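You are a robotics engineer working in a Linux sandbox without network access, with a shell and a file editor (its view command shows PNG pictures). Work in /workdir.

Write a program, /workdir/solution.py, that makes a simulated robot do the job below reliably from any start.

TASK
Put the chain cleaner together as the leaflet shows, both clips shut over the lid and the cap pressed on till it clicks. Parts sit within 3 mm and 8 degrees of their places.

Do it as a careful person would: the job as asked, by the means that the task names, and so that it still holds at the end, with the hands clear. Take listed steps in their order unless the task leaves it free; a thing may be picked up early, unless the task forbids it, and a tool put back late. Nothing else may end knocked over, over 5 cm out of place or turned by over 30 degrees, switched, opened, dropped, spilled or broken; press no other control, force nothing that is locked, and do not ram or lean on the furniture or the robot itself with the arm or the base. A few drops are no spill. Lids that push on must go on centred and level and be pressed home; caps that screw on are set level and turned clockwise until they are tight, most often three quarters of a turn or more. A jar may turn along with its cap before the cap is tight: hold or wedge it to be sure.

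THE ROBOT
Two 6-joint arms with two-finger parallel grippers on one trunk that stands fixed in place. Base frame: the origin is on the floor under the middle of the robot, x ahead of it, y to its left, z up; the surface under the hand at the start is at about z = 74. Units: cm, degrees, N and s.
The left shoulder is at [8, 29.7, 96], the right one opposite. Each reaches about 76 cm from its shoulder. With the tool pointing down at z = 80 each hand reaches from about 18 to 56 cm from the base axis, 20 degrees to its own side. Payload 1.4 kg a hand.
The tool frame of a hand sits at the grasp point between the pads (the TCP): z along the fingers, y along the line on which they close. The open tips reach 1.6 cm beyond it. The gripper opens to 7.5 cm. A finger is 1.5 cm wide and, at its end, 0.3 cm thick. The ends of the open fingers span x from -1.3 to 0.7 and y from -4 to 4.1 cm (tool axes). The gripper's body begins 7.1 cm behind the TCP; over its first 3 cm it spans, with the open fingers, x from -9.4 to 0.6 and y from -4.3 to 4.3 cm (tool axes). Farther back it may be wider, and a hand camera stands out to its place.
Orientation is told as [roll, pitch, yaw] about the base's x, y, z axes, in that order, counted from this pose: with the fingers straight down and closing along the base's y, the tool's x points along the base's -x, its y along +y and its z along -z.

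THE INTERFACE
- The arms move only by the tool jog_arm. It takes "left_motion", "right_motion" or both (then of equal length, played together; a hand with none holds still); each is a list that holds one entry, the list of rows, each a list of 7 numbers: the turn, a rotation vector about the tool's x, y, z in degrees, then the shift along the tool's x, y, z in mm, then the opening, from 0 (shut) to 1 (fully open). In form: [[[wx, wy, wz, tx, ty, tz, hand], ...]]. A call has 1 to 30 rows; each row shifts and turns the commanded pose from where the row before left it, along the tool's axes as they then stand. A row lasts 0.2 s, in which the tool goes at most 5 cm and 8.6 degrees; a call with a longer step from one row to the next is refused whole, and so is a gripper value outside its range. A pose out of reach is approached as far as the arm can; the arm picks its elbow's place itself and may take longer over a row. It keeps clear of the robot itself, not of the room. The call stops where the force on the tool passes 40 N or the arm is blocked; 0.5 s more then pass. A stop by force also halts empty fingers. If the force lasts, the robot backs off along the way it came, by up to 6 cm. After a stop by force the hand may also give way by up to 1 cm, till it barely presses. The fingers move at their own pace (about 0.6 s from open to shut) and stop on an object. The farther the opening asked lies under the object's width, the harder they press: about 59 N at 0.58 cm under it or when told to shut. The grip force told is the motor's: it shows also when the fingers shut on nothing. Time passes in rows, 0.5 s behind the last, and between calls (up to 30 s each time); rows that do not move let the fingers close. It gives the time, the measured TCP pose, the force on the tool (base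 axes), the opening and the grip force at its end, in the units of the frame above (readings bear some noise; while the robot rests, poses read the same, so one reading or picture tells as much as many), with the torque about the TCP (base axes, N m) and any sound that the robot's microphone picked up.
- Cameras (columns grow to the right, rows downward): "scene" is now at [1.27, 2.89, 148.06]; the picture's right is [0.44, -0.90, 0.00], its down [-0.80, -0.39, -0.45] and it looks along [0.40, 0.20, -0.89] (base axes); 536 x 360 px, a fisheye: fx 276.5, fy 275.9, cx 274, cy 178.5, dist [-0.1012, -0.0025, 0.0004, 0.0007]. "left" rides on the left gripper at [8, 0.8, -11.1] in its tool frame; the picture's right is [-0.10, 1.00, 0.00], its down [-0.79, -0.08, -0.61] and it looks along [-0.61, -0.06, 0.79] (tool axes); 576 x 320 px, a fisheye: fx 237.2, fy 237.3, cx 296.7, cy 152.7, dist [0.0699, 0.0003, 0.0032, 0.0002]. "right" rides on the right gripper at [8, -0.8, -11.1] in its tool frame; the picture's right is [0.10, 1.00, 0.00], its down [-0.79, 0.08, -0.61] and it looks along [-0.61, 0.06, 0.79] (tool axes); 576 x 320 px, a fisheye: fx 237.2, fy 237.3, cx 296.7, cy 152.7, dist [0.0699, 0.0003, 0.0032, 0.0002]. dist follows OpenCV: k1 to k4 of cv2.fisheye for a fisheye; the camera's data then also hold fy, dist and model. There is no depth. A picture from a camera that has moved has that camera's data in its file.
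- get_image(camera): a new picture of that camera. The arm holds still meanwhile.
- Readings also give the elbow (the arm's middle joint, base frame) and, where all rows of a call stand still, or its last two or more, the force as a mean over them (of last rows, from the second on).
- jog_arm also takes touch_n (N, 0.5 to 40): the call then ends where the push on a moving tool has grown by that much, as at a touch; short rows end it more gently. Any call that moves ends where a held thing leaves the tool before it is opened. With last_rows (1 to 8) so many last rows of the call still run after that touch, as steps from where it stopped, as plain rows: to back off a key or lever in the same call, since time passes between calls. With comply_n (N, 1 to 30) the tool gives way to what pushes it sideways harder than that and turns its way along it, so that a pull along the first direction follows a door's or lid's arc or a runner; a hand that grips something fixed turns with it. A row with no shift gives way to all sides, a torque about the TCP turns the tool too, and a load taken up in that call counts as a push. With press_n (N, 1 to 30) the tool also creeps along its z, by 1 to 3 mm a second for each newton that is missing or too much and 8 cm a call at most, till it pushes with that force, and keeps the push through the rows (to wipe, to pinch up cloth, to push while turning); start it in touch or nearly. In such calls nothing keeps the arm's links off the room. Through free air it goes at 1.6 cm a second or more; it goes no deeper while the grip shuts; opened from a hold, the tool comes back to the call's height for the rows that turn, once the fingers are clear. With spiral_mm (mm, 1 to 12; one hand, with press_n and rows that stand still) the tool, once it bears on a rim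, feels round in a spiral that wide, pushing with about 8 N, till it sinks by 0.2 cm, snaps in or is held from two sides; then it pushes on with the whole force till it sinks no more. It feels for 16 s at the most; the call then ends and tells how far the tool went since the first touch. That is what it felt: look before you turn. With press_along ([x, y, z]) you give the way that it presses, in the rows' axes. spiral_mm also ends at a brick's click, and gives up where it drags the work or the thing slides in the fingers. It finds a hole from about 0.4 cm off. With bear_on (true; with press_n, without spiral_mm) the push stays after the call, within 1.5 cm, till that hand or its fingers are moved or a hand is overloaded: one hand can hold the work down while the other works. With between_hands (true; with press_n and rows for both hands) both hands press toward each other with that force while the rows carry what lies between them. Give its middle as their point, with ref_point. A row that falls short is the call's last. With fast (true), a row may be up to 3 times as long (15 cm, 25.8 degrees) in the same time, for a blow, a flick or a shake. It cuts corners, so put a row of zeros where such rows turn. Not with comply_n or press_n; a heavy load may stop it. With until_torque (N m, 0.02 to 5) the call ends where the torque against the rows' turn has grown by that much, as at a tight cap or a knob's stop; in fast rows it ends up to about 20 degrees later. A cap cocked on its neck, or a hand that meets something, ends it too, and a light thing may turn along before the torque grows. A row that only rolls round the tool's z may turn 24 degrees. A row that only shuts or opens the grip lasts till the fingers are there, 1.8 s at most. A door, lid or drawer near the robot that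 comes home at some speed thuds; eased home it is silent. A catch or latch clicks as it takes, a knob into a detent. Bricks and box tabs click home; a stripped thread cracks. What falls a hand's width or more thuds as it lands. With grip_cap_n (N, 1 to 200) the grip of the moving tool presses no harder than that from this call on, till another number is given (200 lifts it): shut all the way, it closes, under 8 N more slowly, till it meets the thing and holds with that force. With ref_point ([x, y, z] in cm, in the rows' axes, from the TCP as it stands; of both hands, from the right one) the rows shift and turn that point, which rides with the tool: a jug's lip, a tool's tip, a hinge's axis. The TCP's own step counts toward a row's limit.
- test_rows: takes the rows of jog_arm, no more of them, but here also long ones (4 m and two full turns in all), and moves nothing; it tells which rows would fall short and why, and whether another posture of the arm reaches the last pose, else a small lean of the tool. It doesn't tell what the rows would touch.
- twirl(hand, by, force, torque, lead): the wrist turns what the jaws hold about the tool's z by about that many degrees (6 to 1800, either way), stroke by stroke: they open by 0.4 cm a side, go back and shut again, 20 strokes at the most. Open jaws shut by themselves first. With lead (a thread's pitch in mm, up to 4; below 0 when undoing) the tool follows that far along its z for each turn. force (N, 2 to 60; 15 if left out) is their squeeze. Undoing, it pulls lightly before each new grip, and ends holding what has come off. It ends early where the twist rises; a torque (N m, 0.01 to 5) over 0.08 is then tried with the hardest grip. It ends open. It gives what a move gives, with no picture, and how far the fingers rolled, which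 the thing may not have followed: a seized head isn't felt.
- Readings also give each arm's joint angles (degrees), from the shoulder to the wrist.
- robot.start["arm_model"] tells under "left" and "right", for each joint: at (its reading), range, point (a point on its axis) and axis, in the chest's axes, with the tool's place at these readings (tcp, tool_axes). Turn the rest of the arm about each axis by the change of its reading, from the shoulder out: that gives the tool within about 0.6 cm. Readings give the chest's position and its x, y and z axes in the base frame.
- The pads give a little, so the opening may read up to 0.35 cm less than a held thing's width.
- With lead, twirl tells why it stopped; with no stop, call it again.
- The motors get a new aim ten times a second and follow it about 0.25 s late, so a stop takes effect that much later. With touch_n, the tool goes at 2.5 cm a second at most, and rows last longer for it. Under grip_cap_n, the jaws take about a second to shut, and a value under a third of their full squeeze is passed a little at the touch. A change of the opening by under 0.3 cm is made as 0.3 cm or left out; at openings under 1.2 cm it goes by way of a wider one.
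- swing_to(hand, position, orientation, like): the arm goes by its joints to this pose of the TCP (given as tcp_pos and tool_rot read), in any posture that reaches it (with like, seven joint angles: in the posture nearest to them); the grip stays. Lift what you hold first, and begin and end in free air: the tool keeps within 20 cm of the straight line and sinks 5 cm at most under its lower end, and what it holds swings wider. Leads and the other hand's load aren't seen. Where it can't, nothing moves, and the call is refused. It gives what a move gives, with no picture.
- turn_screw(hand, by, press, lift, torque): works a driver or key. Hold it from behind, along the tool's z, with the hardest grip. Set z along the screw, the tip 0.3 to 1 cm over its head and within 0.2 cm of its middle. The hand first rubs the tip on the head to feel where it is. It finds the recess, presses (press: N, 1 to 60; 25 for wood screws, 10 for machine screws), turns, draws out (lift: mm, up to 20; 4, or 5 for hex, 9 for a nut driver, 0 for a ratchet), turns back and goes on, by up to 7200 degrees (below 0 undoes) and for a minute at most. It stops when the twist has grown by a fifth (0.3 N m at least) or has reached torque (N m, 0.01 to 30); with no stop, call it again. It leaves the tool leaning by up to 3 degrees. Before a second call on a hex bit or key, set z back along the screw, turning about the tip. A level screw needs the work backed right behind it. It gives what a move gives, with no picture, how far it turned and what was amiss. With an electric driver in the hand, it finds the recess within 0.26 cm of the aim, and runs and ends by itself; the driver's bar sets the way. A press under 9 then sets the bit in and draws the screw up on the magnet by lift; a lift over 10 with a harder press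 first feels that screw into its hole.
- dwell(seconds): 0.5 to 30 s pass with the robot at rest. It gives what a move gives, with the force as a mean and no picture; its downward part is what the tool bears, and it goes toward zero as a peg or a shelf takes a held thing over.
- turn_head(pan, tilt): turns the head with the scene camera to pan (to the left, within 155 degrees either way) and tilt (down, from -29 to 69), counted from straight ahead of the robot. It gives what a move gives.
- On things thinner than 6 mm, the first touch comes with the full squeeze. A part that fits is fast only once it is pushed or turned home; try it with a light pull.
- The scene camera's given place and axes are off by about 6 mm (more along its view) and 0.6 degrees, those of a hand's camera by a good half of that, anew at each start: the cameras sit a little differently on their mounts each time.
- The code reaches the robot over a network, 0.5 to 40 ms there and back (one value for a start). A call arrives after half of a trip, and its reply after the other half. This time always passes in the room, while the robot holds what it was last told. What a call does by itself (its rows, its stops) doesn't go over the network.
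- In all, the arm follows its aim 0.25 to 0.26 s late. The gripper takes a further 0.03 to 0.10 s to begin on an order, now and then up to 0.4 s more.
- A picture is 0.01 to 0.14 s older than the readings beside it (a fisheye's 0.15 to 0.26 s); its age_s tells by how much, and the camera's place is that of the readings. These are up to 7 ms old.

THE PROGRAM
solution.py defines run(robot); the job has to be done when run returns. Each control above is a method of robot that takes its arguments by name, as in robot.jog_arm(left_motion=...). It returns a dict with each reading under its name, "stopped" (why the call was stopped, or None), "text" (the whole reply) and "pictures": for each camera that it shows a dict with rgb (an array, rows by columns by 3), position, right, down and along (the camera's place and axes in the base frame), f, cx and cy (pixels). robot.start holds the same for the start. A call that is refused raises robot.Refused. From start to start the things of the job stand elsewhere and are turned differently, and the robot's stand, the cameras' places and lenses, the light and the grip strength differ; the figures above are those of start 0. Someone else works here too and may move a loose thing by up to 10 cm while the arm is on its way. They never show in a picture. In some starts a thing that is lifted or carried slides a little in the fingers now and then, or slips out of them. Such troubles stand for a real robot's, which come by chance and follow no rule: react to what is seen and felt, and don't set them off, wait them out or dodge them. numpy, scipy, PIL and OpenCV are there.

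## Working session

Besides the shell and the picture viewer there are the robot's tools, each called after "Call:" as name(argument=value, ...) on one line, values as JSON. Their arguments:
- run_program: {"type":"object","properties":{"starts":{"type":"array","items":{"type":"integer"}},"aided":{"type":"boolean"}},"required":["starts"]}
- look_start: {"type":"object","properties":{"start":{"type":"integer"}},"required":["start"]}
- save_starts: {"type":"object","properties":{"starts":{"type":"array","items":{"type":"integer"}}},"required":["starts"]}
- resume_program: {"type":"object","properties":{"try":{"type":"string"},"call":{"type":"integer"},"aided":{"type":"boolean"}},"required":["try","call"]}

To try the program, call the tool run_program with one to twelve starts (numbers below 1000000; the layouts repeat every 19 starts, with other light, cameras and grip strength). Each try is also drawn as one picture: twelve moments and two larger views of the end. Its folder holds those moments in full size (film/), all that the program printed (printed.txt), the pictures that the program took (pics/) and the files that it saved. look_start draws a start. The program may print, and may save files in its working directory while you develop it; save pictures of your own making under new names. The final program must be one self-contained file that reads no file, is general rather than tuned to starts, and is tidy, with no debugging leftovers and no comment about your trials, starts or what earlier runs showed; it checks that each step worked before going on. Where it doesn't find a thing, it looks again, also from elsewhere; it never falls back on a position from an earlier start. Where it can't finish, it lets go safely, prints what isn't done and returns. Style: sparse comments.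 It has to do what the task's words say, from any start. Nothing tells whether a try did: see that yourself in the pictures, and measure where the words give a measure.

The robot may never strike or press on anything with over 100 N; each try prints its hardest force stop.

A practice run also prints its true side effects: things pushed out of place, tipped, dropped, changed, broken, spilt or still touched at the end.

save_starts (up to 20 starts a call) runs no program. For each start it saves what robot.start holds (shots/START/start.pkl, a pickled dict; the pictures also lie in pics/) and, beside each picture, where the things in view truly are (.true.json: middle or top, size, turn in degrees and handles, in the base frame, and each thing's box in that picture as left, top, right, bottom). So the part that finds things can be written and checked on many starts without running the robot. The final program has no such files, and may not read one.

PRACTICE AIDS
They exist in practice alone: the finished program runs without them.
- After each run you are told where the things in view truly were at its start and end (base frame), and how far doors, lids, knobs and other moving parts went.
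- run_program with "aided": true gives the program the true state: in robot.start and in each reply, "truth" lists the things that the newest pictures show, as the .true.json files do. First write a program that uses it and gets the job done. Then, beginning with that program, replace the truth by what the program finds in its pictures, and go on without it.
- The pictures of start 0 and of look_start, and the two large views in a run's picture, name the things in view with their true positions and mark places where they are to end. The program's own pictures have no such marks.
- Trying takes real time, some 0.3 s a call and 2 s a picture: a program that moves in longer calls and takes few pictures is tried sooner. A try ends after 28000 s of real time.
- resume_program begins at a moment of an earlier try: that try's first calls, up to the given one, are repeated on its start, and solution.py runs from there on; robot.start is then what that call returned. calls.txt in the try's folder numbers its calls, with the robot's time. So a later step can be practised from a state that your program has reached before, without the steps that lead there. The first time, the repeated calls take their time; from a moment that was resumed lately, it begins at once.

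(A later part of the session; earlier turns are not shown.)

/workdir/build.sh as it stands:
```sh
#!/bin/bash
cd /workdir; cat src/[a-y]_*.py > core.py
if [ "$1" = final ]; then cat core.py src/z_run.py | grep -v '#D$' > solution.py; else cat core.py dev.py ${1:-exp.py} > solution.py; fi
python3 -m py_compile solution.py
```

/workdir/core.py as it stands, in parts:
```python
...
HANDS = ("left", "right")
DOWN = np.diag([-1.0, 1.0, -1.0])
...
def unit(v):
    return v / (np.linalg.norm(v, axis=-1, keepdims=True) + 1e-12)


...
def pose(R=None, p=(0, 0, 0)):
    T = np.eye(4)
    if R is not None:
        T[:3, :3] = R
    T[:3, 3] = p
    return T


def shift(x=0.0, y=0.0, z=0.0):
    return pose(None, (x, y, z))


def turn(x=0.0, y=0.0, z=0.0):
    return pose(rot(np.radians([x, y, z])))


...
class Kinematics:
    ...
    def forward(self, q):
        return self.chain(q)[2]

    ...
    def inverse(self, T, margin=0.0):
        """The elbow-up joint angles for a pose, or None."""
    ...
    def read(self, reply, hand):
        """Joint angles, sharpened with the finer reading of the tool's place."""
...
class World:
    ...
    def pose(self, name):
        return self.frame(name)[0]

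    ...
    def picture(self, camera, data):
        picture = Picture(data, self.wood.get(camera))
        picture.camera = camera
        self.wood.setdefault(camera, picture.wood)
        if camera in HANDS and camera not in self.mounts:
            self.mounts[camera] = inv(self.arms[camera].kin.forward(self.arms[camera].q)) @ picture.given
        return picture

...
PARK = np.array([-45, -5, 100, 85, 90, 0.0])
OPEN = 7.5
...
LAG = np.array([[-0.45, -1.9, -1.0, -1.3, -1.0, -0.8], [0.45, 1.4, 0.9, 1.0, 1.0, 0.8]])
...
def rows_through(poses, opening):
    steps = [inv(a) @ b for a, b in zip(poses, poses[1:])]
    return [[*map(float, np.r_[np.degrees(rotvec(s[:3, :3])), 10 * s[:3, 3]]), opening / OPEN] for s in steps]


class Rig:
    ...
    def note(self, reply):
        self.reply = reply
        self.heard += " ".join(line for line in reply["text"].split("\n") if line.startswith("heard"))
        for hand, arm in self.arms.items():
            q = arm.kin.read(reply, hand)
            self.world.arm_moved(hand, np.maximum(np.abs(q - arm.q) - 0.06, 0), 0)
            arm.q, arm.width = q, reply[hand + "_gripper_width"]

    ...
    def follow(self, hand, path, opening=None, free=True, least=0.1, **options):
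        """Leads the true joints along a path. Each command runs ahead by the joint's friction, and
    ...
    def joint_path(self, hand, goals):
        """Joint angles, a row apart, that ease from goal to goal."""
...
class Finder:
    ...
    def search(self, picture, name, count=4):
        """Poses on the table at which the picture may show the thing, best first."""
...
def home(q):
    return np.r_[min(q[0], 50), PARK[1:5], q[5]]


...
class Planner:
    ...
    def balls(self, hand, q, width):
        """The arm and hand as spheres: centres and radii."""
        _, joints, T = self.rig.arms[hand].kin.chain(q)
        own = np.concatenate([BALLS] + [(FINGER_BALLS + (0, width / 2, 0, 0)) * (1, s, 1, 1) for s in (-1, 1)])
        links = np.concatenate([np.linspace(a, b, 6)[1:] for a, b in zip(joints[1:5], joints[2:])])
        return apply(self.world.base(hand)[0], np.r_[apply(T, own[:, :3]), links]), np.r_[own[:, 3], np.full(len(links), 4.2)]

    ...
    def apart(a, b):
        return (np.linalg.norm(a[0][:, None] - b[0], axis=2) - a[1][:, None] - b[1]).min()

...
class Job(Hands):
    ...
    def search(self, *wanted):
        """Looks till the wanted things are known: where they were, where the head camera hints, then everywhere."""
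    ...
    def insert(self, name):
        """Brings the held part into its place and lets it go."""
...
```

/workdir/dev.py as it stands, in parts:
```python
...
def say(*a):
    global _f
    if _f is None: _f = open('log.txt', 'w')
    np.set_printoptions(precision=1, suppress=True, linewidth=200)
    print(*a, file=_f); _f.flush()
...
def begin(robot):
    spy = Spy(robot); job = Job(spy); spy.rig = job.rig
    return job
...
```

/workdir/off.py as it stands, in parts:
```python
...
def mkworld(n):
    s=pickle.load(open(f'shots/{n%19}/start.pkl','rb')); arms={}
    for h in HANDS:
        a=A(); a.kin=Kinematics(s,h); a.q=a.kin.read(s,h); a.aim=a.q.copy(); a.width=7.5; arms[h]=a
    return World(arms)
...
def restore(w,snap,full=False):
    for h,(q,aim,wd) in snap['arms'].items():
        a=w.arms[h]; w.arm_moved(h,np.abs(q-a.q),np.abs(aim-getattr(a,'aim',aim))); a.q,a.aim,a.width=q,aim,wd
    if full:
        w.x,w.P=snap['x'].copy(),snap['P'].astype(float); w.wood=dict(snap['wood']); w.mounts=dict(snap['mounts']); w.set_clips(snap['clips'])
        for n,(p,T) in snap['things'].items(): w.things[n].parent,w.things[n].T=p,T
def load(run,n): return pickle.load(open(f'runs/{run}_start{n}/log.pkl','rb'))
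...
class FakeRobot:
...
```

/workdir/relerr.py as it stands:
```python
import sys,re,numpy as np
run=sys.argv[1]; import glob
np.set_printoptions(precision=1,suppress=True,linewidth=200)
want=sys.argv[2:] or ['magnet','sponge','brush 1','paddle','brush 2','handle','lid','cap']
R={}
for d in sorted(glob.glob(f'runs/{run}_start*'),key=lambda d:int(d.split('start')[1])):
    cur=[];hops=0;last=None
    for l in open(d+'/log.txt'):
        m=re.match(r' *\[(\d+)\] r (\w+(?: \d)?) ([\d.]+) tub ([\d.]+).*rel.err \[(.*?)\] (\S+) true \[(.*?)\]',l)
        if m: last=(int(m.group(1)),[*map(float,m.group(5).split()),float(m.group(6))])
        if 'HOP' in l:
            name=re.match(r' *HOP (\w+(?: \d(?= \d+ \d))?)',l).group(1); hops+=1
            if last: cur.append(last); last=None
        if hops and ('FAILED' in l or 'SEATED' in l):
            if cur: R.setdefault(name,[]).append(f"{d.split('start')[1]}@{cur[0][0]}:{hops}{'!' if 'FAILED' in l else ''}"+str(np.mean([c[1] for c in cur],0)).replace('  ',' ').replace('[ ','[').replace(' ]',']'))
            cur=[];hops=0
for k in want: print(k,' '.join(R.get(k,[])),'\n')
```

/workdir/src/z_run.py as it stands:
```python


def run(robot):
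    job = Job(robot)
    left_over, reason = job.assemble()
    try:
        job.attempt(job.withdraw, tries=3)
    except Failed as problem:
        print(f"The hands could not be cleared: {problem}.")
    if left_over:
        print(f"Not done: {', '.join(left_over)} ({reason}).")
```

```bash
cd /workdir && export OMP_NUM_THREADS=1 OPENBLAS_NUM_THREADS=1 && cat > tmp/t.py <<'E'
import sys,re; sys.path.insert(0,'/workdir')
from off import *
np.set_printoptions(precision=1)
for n in (4,5,6,7,8,9,10,11):
    r=FakeRobot(n); rig=Rig(r); h='left'; kin=rig.arms[h].kin; seg=[]; last=None; out=[]
    for e in load('028',n):
        if e[0]=='go':
            if e[2]['stopped']: out.append((e[4],np.mean(seg,0) if seg else None)); seg=[]
            elif last is not None and np.abs(e[3][h]-last).max()>8: seg.append(e[3][h]-kin.read(e[2],h))
            last=e[3][h]
    out.append(('end',np.mean(seg,0)))
    print(n,*[f'{b} <{a}>' for a,b in out])
E
python3 tmp/t.py; grep -ah "held thing" runs/028_start5/log.txt | head -1; grep -l swing_to runs/*/calls.txt | head -3
```

```text
4 [ 0.1  1.  -0.9 -1.2 -0.1 -0.1] <457> [-2.1 -0.   1.9 -3.6 -0.3 -0.7] <end>
5 [-0.1  0.1 -0.1 -0.3  0.1  0.8] <313> [ 0.9  0.3  0.7 -1.5 -0.1 -1.1] <792> [-0.  -0.1 -0.3  0.1 -0.   0.1] <end>
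6 [-0.6  0.8  1.3 -2.5  0.1 -3.7] <84> [ 0.1 -0.2 -0.3 -0.2  0.  -0.1] <169> [ 2.  -0.   0.8 -0.9  0.1 -3.2] <end>
7 [-0.5 -0.3  1.1 -1.3  0.   0.7] <231> [-0.1 -0.1 -0.1 -0.3 -0.  -0.1] <end>
8 [ 0.7  2.2 -0.6 -1.9 -0.   1.3] <686> [ 0.1 -0.2 -0.2  0.2  0.   0.1] <end>
9 [-1.   0.3  0.8 -1.3  0.   0.9] <end>
10 [-0.1  0.7 -0.5 -1.1  0.1 -0.9] <end>
11 [ 0.6  0.8  0.8 -2.2  0.1 -0.6] <end>
   [313] jog_arm stopped in row 2 (left hand): the held thing left the tool; the commanded pose is now the measured one stopped in row 2 (left hand): the held thing left the tool; the commanded pose is now the measured one
runs/019_start0/calls.txt
```

```bash
cd /workdir && grep -n -i "swing" runs/019_start0/calls.txt runs/019_start0/log.txt | head -5 | cut -c1-400; cat > exp_sw.py <<'E'
def run(robot):
    job=begin(robot); rig=job.rig; real=rig.robot.r
    A=np.array([30,35,98,50,95,-70.]); B=np.array([0,50,70,50,80,40.])
    def tour(h):
        for q in (PARK,A+(0,-15,0,15,0,0),B+(0,-20,0,20,0,0),PARK):
            arm=rig.arms[h]; arm.lag=LAG.copy(); rig.follow(h,rig.joint_path(h,[q]),OPEN); say(h,'res',arm.aim-arm.q)
    try:
        for h in HANDS: rig.follow(h,rig.joint_path(h,[PARK]),OPEN)
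        for h in HANDS:
            tour(h)
            for up in (0,2):
                r=rig.reply; pos=list(np.array(r[h+'_tcp_pos'])+(0,0,up)); ori=list(r[h+'_tool_rot']); t=r['time']
                rep=real.swing_to(hand=h,position=[float(v) for v in pos],orientation=ori)
                say('asked',pos,ori,'got',np.array(rep[h+'_tcp_pos'])*10,rep[h+'_tool_rot'],rep['time']-t,[l for l in rep['text'].split('\n') if not l.startswith(('left_','right_','time','chest','head'))])
                rig.note(rep); arm=rig.arms[h]
                R=Rotation.from_euler('xyz',ori,degrees=True).as_matrix()@DOWN
                arm.aim=arm.kin.inverse(pose(R,pos)); say('aim-q',arm.aim-arm.q)
                tour(h)
        # self-collision samples
        rng=np.random.default_rng(1); out=[]; K={h:rig.arms[h].kin for h in HANDS}; pl=job.planner
        while len(out)<260:
            tub=shift(rng.uniform(33,40),rng.uniform(8,26),74)@turn(z=rng.uniform(-35,0))
            qL=K['left'].inverse(tub@shift(rng.uniform(-6,7),rng.uniform(-7,0),rng.uniform(2,12))@turn(z=rng.choice([0,270])+rng.normal()*10)@turn(y=-rng.uniform(-8,15))@pose(DOWN))
            qR=rng.uniform([15,10,50,-5,45,-60],[55,65,120,70,105,60])
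            if qL is None or K['right'].forward(qR)[2,3]<78: continue
            ap=lambda q:pl.apart(pl.balls('left',qL,7.5),pl.balls('right',q,7.5))
            if not -3<ap(qR)<0: continue
            d=np.array([-1,0,0,0,0,0.]) if rng.random()<.7 else unit(np.array([-1,-1,0,1,0,0.]))
            k=next((k for k in range(2,40) if ap(qR+k*d)>7),None)
            if k is None: continue
            path=[qR+t*d for t in np.linspace(k,0,27)]
            L=[rig.arms['left'].aim,home(qL),qL]+[qL]*27; Rr=[rig.arms['right'].aim,rig.arms['right'].aim,rig.arms['right'].aim]+path
            try: rep=real.test_rows(left_motion=[rows_through([K['left'].forward(q) for q in L],OPEN)],right_motion=[rows_through([K['right'].forward(q) for q in Rr],OPEN)])
            except real.Refused as e: say('refused',e); out.append(None); continue
            out.append((qL,np.array(Rr[1:]),rep['text']))
            if len(out)<4: say(rep['text'][:900])
        _pk.dump(out,open('self.pkl','wb'))
    except Exception: say(_tb.format_exc())
E
./build.sh exp_sw.py
```

```text
runs/019_start0/calls.txt:142:142 238.0 s swing_to
runs/019_start0/calls.txt:157:157 266.9 s swing_to
runs/019_start0/calls.txt:172:172 295.4 s swing_to
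runs/019_start0/calls.txt:186:186 322.5 s swing_to
runs/019_start0/calls.txt:207:207 361.8 s swing_to
```

Call:
run_program(starts=[6])

```text
start 6: the program ran to its end; ended at 52 s after 16 calls; force stops 0; side effects: none; picture: runs/029_start6/film.png
truly, at the start (base frame, cm): blue cleaner tub middle [34.2, 16.2, 76.4], turned 18.0 degrees; round magnet middle [28.5, 5.0, 75.1], turned 82.0 degrees; yellow sponge middle [55.9, 1.6, 76.7], turned 162.0 degrees; brush wheel middle [58.7, 18.0, 75.6], turned -52.0 degrees; paddle wheel middle [45.2, 2.3, 75.6], turned -16.0 degrees; brush wheel middle [36.4, 30.8, 75.6], turned -4.0 degrees; clear cleaner lid middle [53.8, -7.3, 75.8], turned 0.0 degrees; black handle middle [45.6, 23.3, 75.1], turned -3.0 degrees; orange filler cap middle [36.4, 7.6, 74.6], turned -137.0 degrees; fourteen tooth sprocket middle [33.5, -44.6, 77.7], turned -74.0 degrees; seventeen tooth sprocket middle [23.3, -46.2, 77.7], turned -68.0 degrees; nineteen tooth sprocket middle [23.5, -36.0, 77.7], turned -104.0 degrees; back orange clip middle [33.5, 21.3, 77.6], turned to 80.0 degrees (shut 0.0, open 80.0); fifteen tooth sprocket middle [34.1, -34.4, 77.7], turned -83.0 degrees; blue spacer middle [28.7, -55.7, 77.1], turned -90.0 degrees; front orange clip middle [35.9, 13.7, 77.6], turned to 80.0 degrees (shut 0.0, open 80.0)
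truly, at the end (base frame, cm): blue cleaner tub middle [34.2, 16.2, 76.4], turned 18.0 degrees; round magnet middle [28.5, 5.0, 75.1], turned 82.0 degrees; yellow sponge middle [55.9, 1.6, 76.7], turned 162.0 degrees; brush wheel middle [58.7, 18.0, 75.6], turned -52.0 degrees; paddle wheel middle [45.2, 2.3, 75.6], turned -16.0 degrees; brush wheel middle [36.4, 30.8, 75.6], turned -4.0 degrees; clear cleaner lid middle [53.8, -7.3, 75.8], turned 0.0 degrees; black handle middle [45.6, 23.3, 75.1], turned -3.0 degrees; orange filler cap middle [36.4, 7.6, 74.6], turned -137.0 degrees; seventeen tooth sprocket middle [23.3, -46.2, 77.7], turned -68.0 degrees; nineteen tooth sprocket middle [23.5, -36.0, 77.7], turned -104.0 degrees; blue spacer middle [22.3, -55.7, 77.1], turned -90.0 degrees; fourteen tooth sprocket middle [33.5, -44.6, 77.7], turned -74.0 degrees; blue spacer middle [28.7, -55.7, 77.1], turned -90.0 degrees; fifteen tooth sprocket middle [34.1, -34.4, 77.7], turned -83.0 degrees; blue spacer middle [35.1, -55.7, 77.1], turned -90.0 degrees
truly, parts that move: back orange clip turns from 0 (shut) to 80 (open) degrees: 80 at the start, 80 to 80 on the way, 80 at the end; front orange clip turns from 0 (shut) to 80 (open) degrees: 80 at the start, 80 to 80 on the way, 80 at the end
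```

```bash
cd /workdir && cut -c1-700 runs/029_start6/log.txt | head -60
```

```text
left res [-0.1 -0.9 -0.2  0.2 -0.1 -0. ]
left res [-0.2 -0.6  0.2 -0.5 -0.2 -0.1]
left res [ 0.1 -0.3 -0.1 -0.4  0.3 -0.1]
left res [-0.   0.7 -0.2  0.1 -0.2 -0.1]
asked [np.float64(20.24), np.float64(44.29), np.float64(102.35)] [0.2, -1.1, 45.1] got [ 202.2  443.2 1023.6] [0.2, -1.2, 45.1] 0.8000000000000007 []
aim-q [ 0.1  0.  -0.   0.  -0.   0.1]
left res [ 0.3 -0.9 -0.2  0.1  0.2  0.1]
left res [-0.  -0.5  0.4  0.  -0.1  0.1]
left res [ 0.  -0.2 -0.2 -0.2  0.   0. ]
left res [ 0.   0.5  0.1  0.1 -0.   0.1]
Traceback (most recent call last):
  File "solution.py", line 2056, in run
    rep=real.swing_to(hand=h,position=[float(v) for v in pos],orientation=ori)
Refused: it found no way there; nothing moved
```

```bash
cd /workdir && export OMP_NUM_THREADS=1 OPENBLAS_NUM_THREADS=1 && sed -i 's/np.mean(seg,0)/np.median(seg,0)/g; s/for n in (4,5,6,7,8,9,10,11)/for n in (2,4,5,6,7,8,9,10,11,12,13)/; s/if e\[2\]\[.stopped.\]:/if e[2]["stopped"] or e[4] in oor and seg and len(seg)>3:/; s/    r=FakeRobot(n);/    oor=[int(m) for m in re.findall(r"\\[(\\d+)\\] jog_arm None left hand out",open(f"runs\/028_start{n}\/log.txt").read())]; r=FakeRobot(n);/' tmp/t.py && python3 tmp/t.py
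```

```text
2 [ 0.   0.1 -0.1 -0.  -0.   0. ] <105> [ 0.1 -1.1 -1.9  2.7  0.8  0.2] <196> [ 0.2 -0.3 -0.5  1.6  1.6  0. ] <end>
4 [ 0.  -0.2 -0.3 -0.1 -0.  -0.1] <457> [-0.3 -1.1  1.8 -1.8  0.1 -0.1] <end>
5 [-0.1 -0.  -0.3 -0.1  0.  -0.2] <313> [-0.1 -0.3  0.1 -0.1 -0.1 -0. ] <792> [-0.1 -0.1 -0.3  0.2 -0.   0. ] <end>
6 [-0.1  0.  -0.1 -0.4  0.1 -0.1] <84> [ 0.1 -0.2 -0.2 -0.1 -0.  -0.1] <169> [-0.1 -0.2  0.1 -0.2 -0.  -0. ] <465> nan <end>
7 [-0.  -0.5  0.3 -0.3  0.  -0. ] <231> [-0.1 -0.2 -0.1 -0.3  0.1 -0.1] <end>
8 [ 0.  -0.1 -0.3 -0.1  0.   0.1] <686> [ 0.1 -0.1 -0.2  0.3 -0.   0.2] <end>
9 [-0.1 -0.4  0.1 -0.3  0.   0. ] <404> [-0.1  0.3 -0.2  0.2  0.  -0.2] <end>
10 [-0.1 -0.3 -0.1 -0.1  0.2 -0.2] <end>
11 [ 0.   0.2  0.1 -0.6  0.1 -0.1] <end>
12 [-0.1  0.1 -0.2  0.6  0.1  0. ] <41> [ 0.6 -0.4  0.9 -1.8 -1.2 -0. ] <79> [-0.   0.4  1.3 -2.2  2.7 -0.3] <end>
13 [ 0.1 -0.2  0.1 -0.3  0.   0.1] <689> [-1.3 -3.1 -1.7  0.5 -0.1 -0.2] <end>
numpy/_core/fromnumeric.py:3860: RuntimeWarning: Mean of empty slice.
  return _methods._mean(a, axis=axis, dtype=dtype,
numpy/_core/_methods.py:144: RuntimeWarning: invalid value encountered in scalar divide
  ret = ret.dtype.type(ret / rcount)
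```

```bash
cd /workdir && python3 - <<'E'
s=open('/workdir/exp_sw.py').read()
i=s.index("        for h in HANDS:\n            tour(h)"); j=s.index("        # self-collision")
s=s[:i]+'''        for h in HANDS:
            for q in (PARK,A+(0,-15,0,15,0,0),A+(0,-5,0,5,0,0),B+(0,-20,0,20,0,0),PARK):
                arm=rig.arms[h]; arm.lag=LAG.copy(); rig.follow(h,rig.joint_path(h,[q]),OPEN); res=arm.aim-arm.q
                r=rig.reply; pos=list(r[h+'_tcp_pos']); ori=list(r[h+'_tool_rot']); t=r['time']; q0=arm.q.copy()
                try: rep=real.swing_to(hand=h,position=pos,orientation=ori,like=list(r[h+'_joint angles']))
                except real.Refused as e: say(h,'refused',pos,e); continue
                rig.note(rep); arm.aim=q0; say(h,'res',res,pos,'moved',arm.q-q0,round(rep['time']-t,1))
'''+s[j:]
open('/workdir/exp_sw.py','w').write(s)
E
./build.sh exp_sw.py
```

```text
(no output)
```

Call:
run_program(starts=[6])

```text
start 6: the program ran to its end; ended at 72 s after 286 calls; force stops 0; side effects: none; picture: runs/030_start6/film.png
truly, at the start (base frame, cm): blue cleaner tub middle [34.2, 16.2, 76.4], turned 18.0 degrees; round magnet middle [28.5, 5.0, 75.1], turned 82.0 degrees; yellow sponge middle [55.9, 1.6, 76.7], turned 162.0 degrees; brush wheel middle [58.7, 18.0, 75.6], turned -52.0 degrees; paddle wheel middle [45.2, 2.3, 75.6], turned -16.0 degrees; brush wheel middle [36.4, 30.8, 75.6], turned -4.0 degrees; clear cleaner lid middle [53.8, -7.3, 75.8], turned 0.0 degrees; black handle middle [45.6, 23.3, 75.1], turned -3.0 degrees; orange filler cap middle [36.4, 7.6, 74.6], turned -137.0 degrees; fourteen tooth sprocket middle [33.5, -44.6, 77.7], turned -74.0 degrees; seventeen tooth sprocket middle [23.3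, -46.2, 77.7], turned -68.0 degrees; nineteen tooth sprocket middle [23.5, -36.0, 77.7], turned -104.0 degrees; back orange clip middle [33.5, 21.3, 77.6], turned to 80.0 degrees (shut 0.0, open 80.0); fifteen tooth sprocket middle [34.1, -34.4, 77.7], turned -83.0 degrees; blue spacer middle [28.7, -55.7, 77.1], turned -90.0 degrees; front orange clip middle [35.9, 13.7, 77.6], turned to 80.0 degrees (shut 0.0, open 80.0)
truly, at the end (base frame, cm): blue cleaner tub middle [34.2, 16.2, 76.4], turned 18.0 degrees; round magnet middle [28.5, 5.0, 75.1], turned 82.0 degrees; yellow sponge middle [55.9, 1.6, 76.7], turned 162.0 degrees; brush wheel middle [58.7, 18.0, 75.6], turned -52.0 degrees; paddle wheel middle [45.2, 2.3, 75.6], turned -16.0 degrees; brush wheel middle [36.4, 30.8, 75.6], turned -4.0 degrees; clear cleaner lid middle [53.8, -7.3, 75.8], turned 0.0 degrees; black handle middle [45.6, 23.3, 75.1], turned -3.0 degrees; orange filler cap middle [36.4, 7.6, 74.6], turned -137.0 degrees; seventeen tooth sprocket middle [23.3, -46.2, 77.7], turned -68.0 degrees; nineteen tooth sprocket middle [23.5, -36.0, 77.7], turned -104.0 degrees; blue spacer middle [22.3, -55.7, 77.1], turned -90.0 degrees; fourteen tooth sprocket middle [33.5, -44.6, 77.7], turned -74.0 degrees; blue spacer middle [28.7, -55.7, 77.1], turned -90.0 degrees; fifteen tooth sprocket middle [34.1, -34.4, 77.7], turned -83.0 degrees; blue spacer middle [35.1, -55.7, 77.1], turned -90.0 degrees
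truly, parts that move: back orange clip turns from 0 (shut) to 80 (open) degrees: 80 at the start, 80 to 80 on the way, 80 at the end; front orange clip turns from 0 (shut) to 80 (open) degrees: 80 at the start, 80 to 80 on the way, 80 at the end
```

```bash
cd /workdir && cut -c1-500 runs/030_start6/log.txt | head -30
```

```text
left res [-0.  -0.9 -0.1  0.2 -0.1 -0.1] [20.44, 44.45, 101.87] moved [-0.1  0.  -0.  -0.1 -0.  -0.1] 0.7
left res [-0.2 -0.6  0.1 -0.3 -0.3 -0.1] [37.13, 18.42, 91.04] moved [0.1 0.  0.  0.  0.1 0. ] 0.7
left res [-0.  -0.2 -0.1 -0.5  0.4 -0.1] [39.3, 17.1, 85.02] moved [-0.  0. -0. -0. -0. -0.] 0.7
left res [-0.1 -0.2  0.1 -0.1  0.1 -0.1] [47.18, 24.23, 97.0] moved [-0. -0.  0.  0. -0. -0.] 0.7
left res [ 0.1  0.6 -0.2  0.3 -0.1  0.2] [20.31, 44.39, 102.31] moved [-0. -0. -0.  0.  0. -0.] 0.8
right res [-0.3 -0.8 -0.6  0.1 -0.3 -0.1] [20.34, -44.27, 101.75] moved [-0.1  0.   0.   0.   0.   0. ] 0.7
right res [-0.1 -0.2 -0.3 -0.  -0.2 -0.1] [37.03, -18.48, 91.02] moved [-0.  0. -0. -0.  0. -0.] 0.8
right res [ 0.1 -0.2 -0.3  0.3  0.  -0. ] [39.51, -17.08, 84.92] moved [ 0.1 -0.   0.  -0.1  0.   0.1] 0.7
right res [ 0.1 -0.3 -0.2 -0.3  0.2  0.1] [46.99, -24.32, 96.82] moved [-0.1  0.   0.   0.  -0.  -0.1] 0.8
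right res [-0.2  0.7  0.  -0.2 -0.2 -0.3] [20.27, -44.24, 102.47] moved [ 0.1 -0.  -0.  -0.   0.1  0. ] 0.7
right hand would fall short: row 3, 26, 27, 28, 29 (row 3: joint 4 at its end (1 is at the shoulder); short by 47.7 cm and 64.0 degrees; another posture of the arm reaches the last pose)
every row is in reach
right hand would fall short: row 24, 25, 26, 27, 28, 29 (row 24: the arm would meet the other arm; short by 0.6 cm and 1.0 degrees; another posture of the arm reaches the last pose)
```

```bash
cd /workdir && export OMP_NUM_THREADS=1 OPENBLAS_NUM_THREADS=1 && cat > tmp/t.py <<'E'
import sys,re; sys.path.insert(0,'/workdir')
from off import *
import collections
names=['lens','camarm','palm1','palm2']+[f'f{i}' for s in '-+' for i in range(5)]+[f'L{k}.{i}' for k in range(1,5) for i in range(5)]
rig=Rig(FakeRobot(6)); pl=Planner(rig,None); rig.world.x[:]=0
D=pickle.load(open('runs/030_start6/self.pkl','rb')); S=[]; free=[]
for d in D:
    if d is None: continue
    qL,path,text=d
    m=re.search(r'\(row (\d+): the arm would meet the other arm; short by ([\d.]+)',text)
    if m and int(m.group(1))>3 and text.count('(row')==1:
        k=int(m.group(1))-1; K=rig.arms['right'].kin
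        step=np.linalg.norm((K.forward(path[k])-K.forward(path[k-1]))[:3,3]); f=np.clip(float(m.group(2))/step,0,1)
        S.append((qL,path[k]+(path[k-1]-path[k])*f))
    elif 'every row' in text: free.append((qL,path[-1]))
print(len(S),len(free)); pickle.dump((S,free),open('tmp/selfS.pkl','wb'))
for set_ in (S,free):
  C=collections.defaultdict(list)
  for qL,qR in set_:
    a,b=pl.balls('left',qL,7.5),pl.balls('right',qR,7.5)
    M=np.linalg.norm(a[0][:,None]-b[0],axis=2)-a[1][:,None]-b[1]; i,j=np.unravel_index(M.argmin(),M.shape)
    C[tuple(sorted((names[i],names[j])))].append(M.min())
  for k,v in sorted(C.items(),key=lambda t:-len(t[1]))[:14]: print(k,len(v),np.percentile(v,[0,50,100]).round(1))
  print()
E
python3 tmp/t.py
```

```text
192 58
('L3.4', 'lens') 15 [-2.   0.3  1.6]
('L3.4', 'f4') 13 [-1.5  1.2  2. ]
('L2.4', 'f4') 11 [-0.6  0.   1.6]
('f4', 'palm1') 11 [-2.6 -0.3  1.4]
('L2.4', 'f2') 10 [-0.4  0.9  1.4]
('L2.4', 'f0') 9 [0.3 0.9 1.1]
('L3.4', 'f2') 9 [-1.6  1.6  2.2]
('L3.4', 'f0') 8 [-0.1  1.2  2. ]
('L3.2', 'f4') 8 [-2.1 -1.4  1.1]
('L2.3', 'f0') 7 [-0.5  0.9  2. ]
('L2.4', 'lens') 7 [-1.2  0.   0.3]
('L3.0', 'f4') 6 [-0.4 -0.1  0.2]
('L3.4', 'palm1') 5 [0.6 0.8 1.3]
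('L3.1', 'f4') 5 [-1.  -0.2  0.5]

('f4', 'f4') 8 [-1.6 -0.8 -0.2]
('f4', 'palm1') 8 [-2.6 -0.7 -0.1]
('f2', 'f4') 6 [-2.1 -0.5 -0.1]
('f1', 'f4') 5 [-2.2 -1.5 -0.9]
('f4', 'lens') 5 [-1.8 -0.4 -0.1]
('L3.4', 'f4') 3 [-1.1 -0.8 -0.6]
('f3', 'f4') 3 [-2.3 -1.9 -1.6]
('L4.2', 'f4') 2 [-1.7 -1.5 -1.3]
('f0', 'f4') 2 [-1.4 -0.8 -0.2]
('f0', 'palm1') 2 [-2.3 -1.2 -0.1]
('L3.1', 'lens') 1 [-0.7 -0.7 -0.7]
('L2.4', 'lens') 1 [-1.3 -1.3 -1.3]
('L2.3', 'lens') 1 [-0.3 -0.3 -0.3]
('L3.3', 'lens') 1 [-1.7 -1.7 -1.7]
```

```bash
cd /workdir && export OMP_NUM_THREADS=1 OPENBLAS_NUM_THREADS=1 && cat > tmp/t.py <<'E'
import sys,re; sys.path.insert(0,'/workdir')
from off import *
rows=[]
for n in (12,6,1):
    P=[e for e in load('028',n) if e[0]=='pic' and e[1]=='scene'][:2]
    ck=pickle.load(open(f'runs/028_start{n}/check.pkl','rb')); c=pickle.loads(ck[sorted(ck)[1 if n!=12 else 5]])['finder']
    m=np.zeros(c['bare'].shape+(3,),np.uint8); m[c['bare']]=(60,110,60); m[c['room'][0]<0]=(0,200,255); m[c['room'][1]<0]=(0,0,255)
    m=cv2.resize(m[::-1,::-1],(480,320),interpolation=cv2.INTER_NEAREST)
    ims=[e[2]['rgb'][20:340,50:510,::-1] for e in P]
    rows.append(np.hstack(ims+[m]))
cv2.imwrite('tmp/s.png',np.vstack(rows))
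E
python3 tmp/t.py
```

```text
(no output)
```

View /workdir/tmp/s.png

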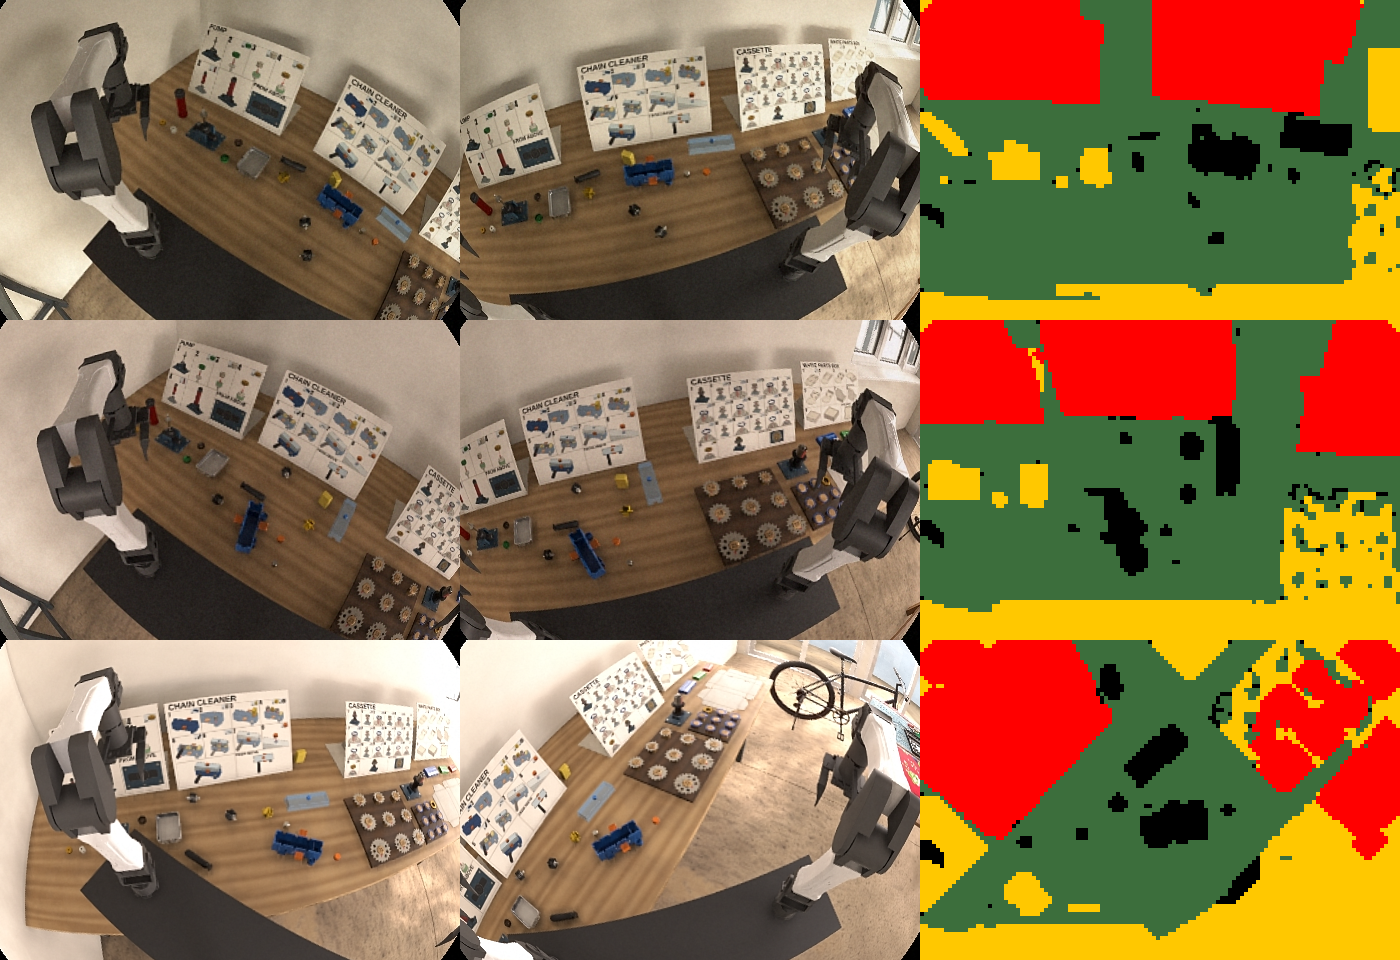

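```bash
cd /workdir && export OMP_NUM_THREADS=1 OPENBLAS_NUM_THREADS=1 && cat > tmp/t.py <<'E'
import sys,re; sys.path.insert(0,'/workdir')
from off import *
ims=[]
for n in (12,6,2,9,11,4):
    w=mkworld(n); e=[e for e in load('028',n) if e[0]=='pic' and e[1]=='scene'][0]; restore(w,e[3],True); pic=w.picture('scene',e[2])
    im=(255*(e[2]['rgb'][...,::-1]/255.)**.7).astype(np.uint8); o=im.copy()
    o[(pic.blue-pic.red>0.62)&(pic.light<-0.2)]=(255,255,0); o[(pic.red>0.45)]=(255,0,255)
    ims.append(cv2.resize(np.hstack([im[70:210,160:330],o[70:210,160:330]]),None,fx=2,fy=2,interpolation=cv2.INTER_NEAREST))
cv2.imwrite('tmp/s.png',np.vstack([np.hstack(ims[i:i+2]) for i in (0,2,4)]))
E
python3 tmp/t.py
```

```text
(no output)
```

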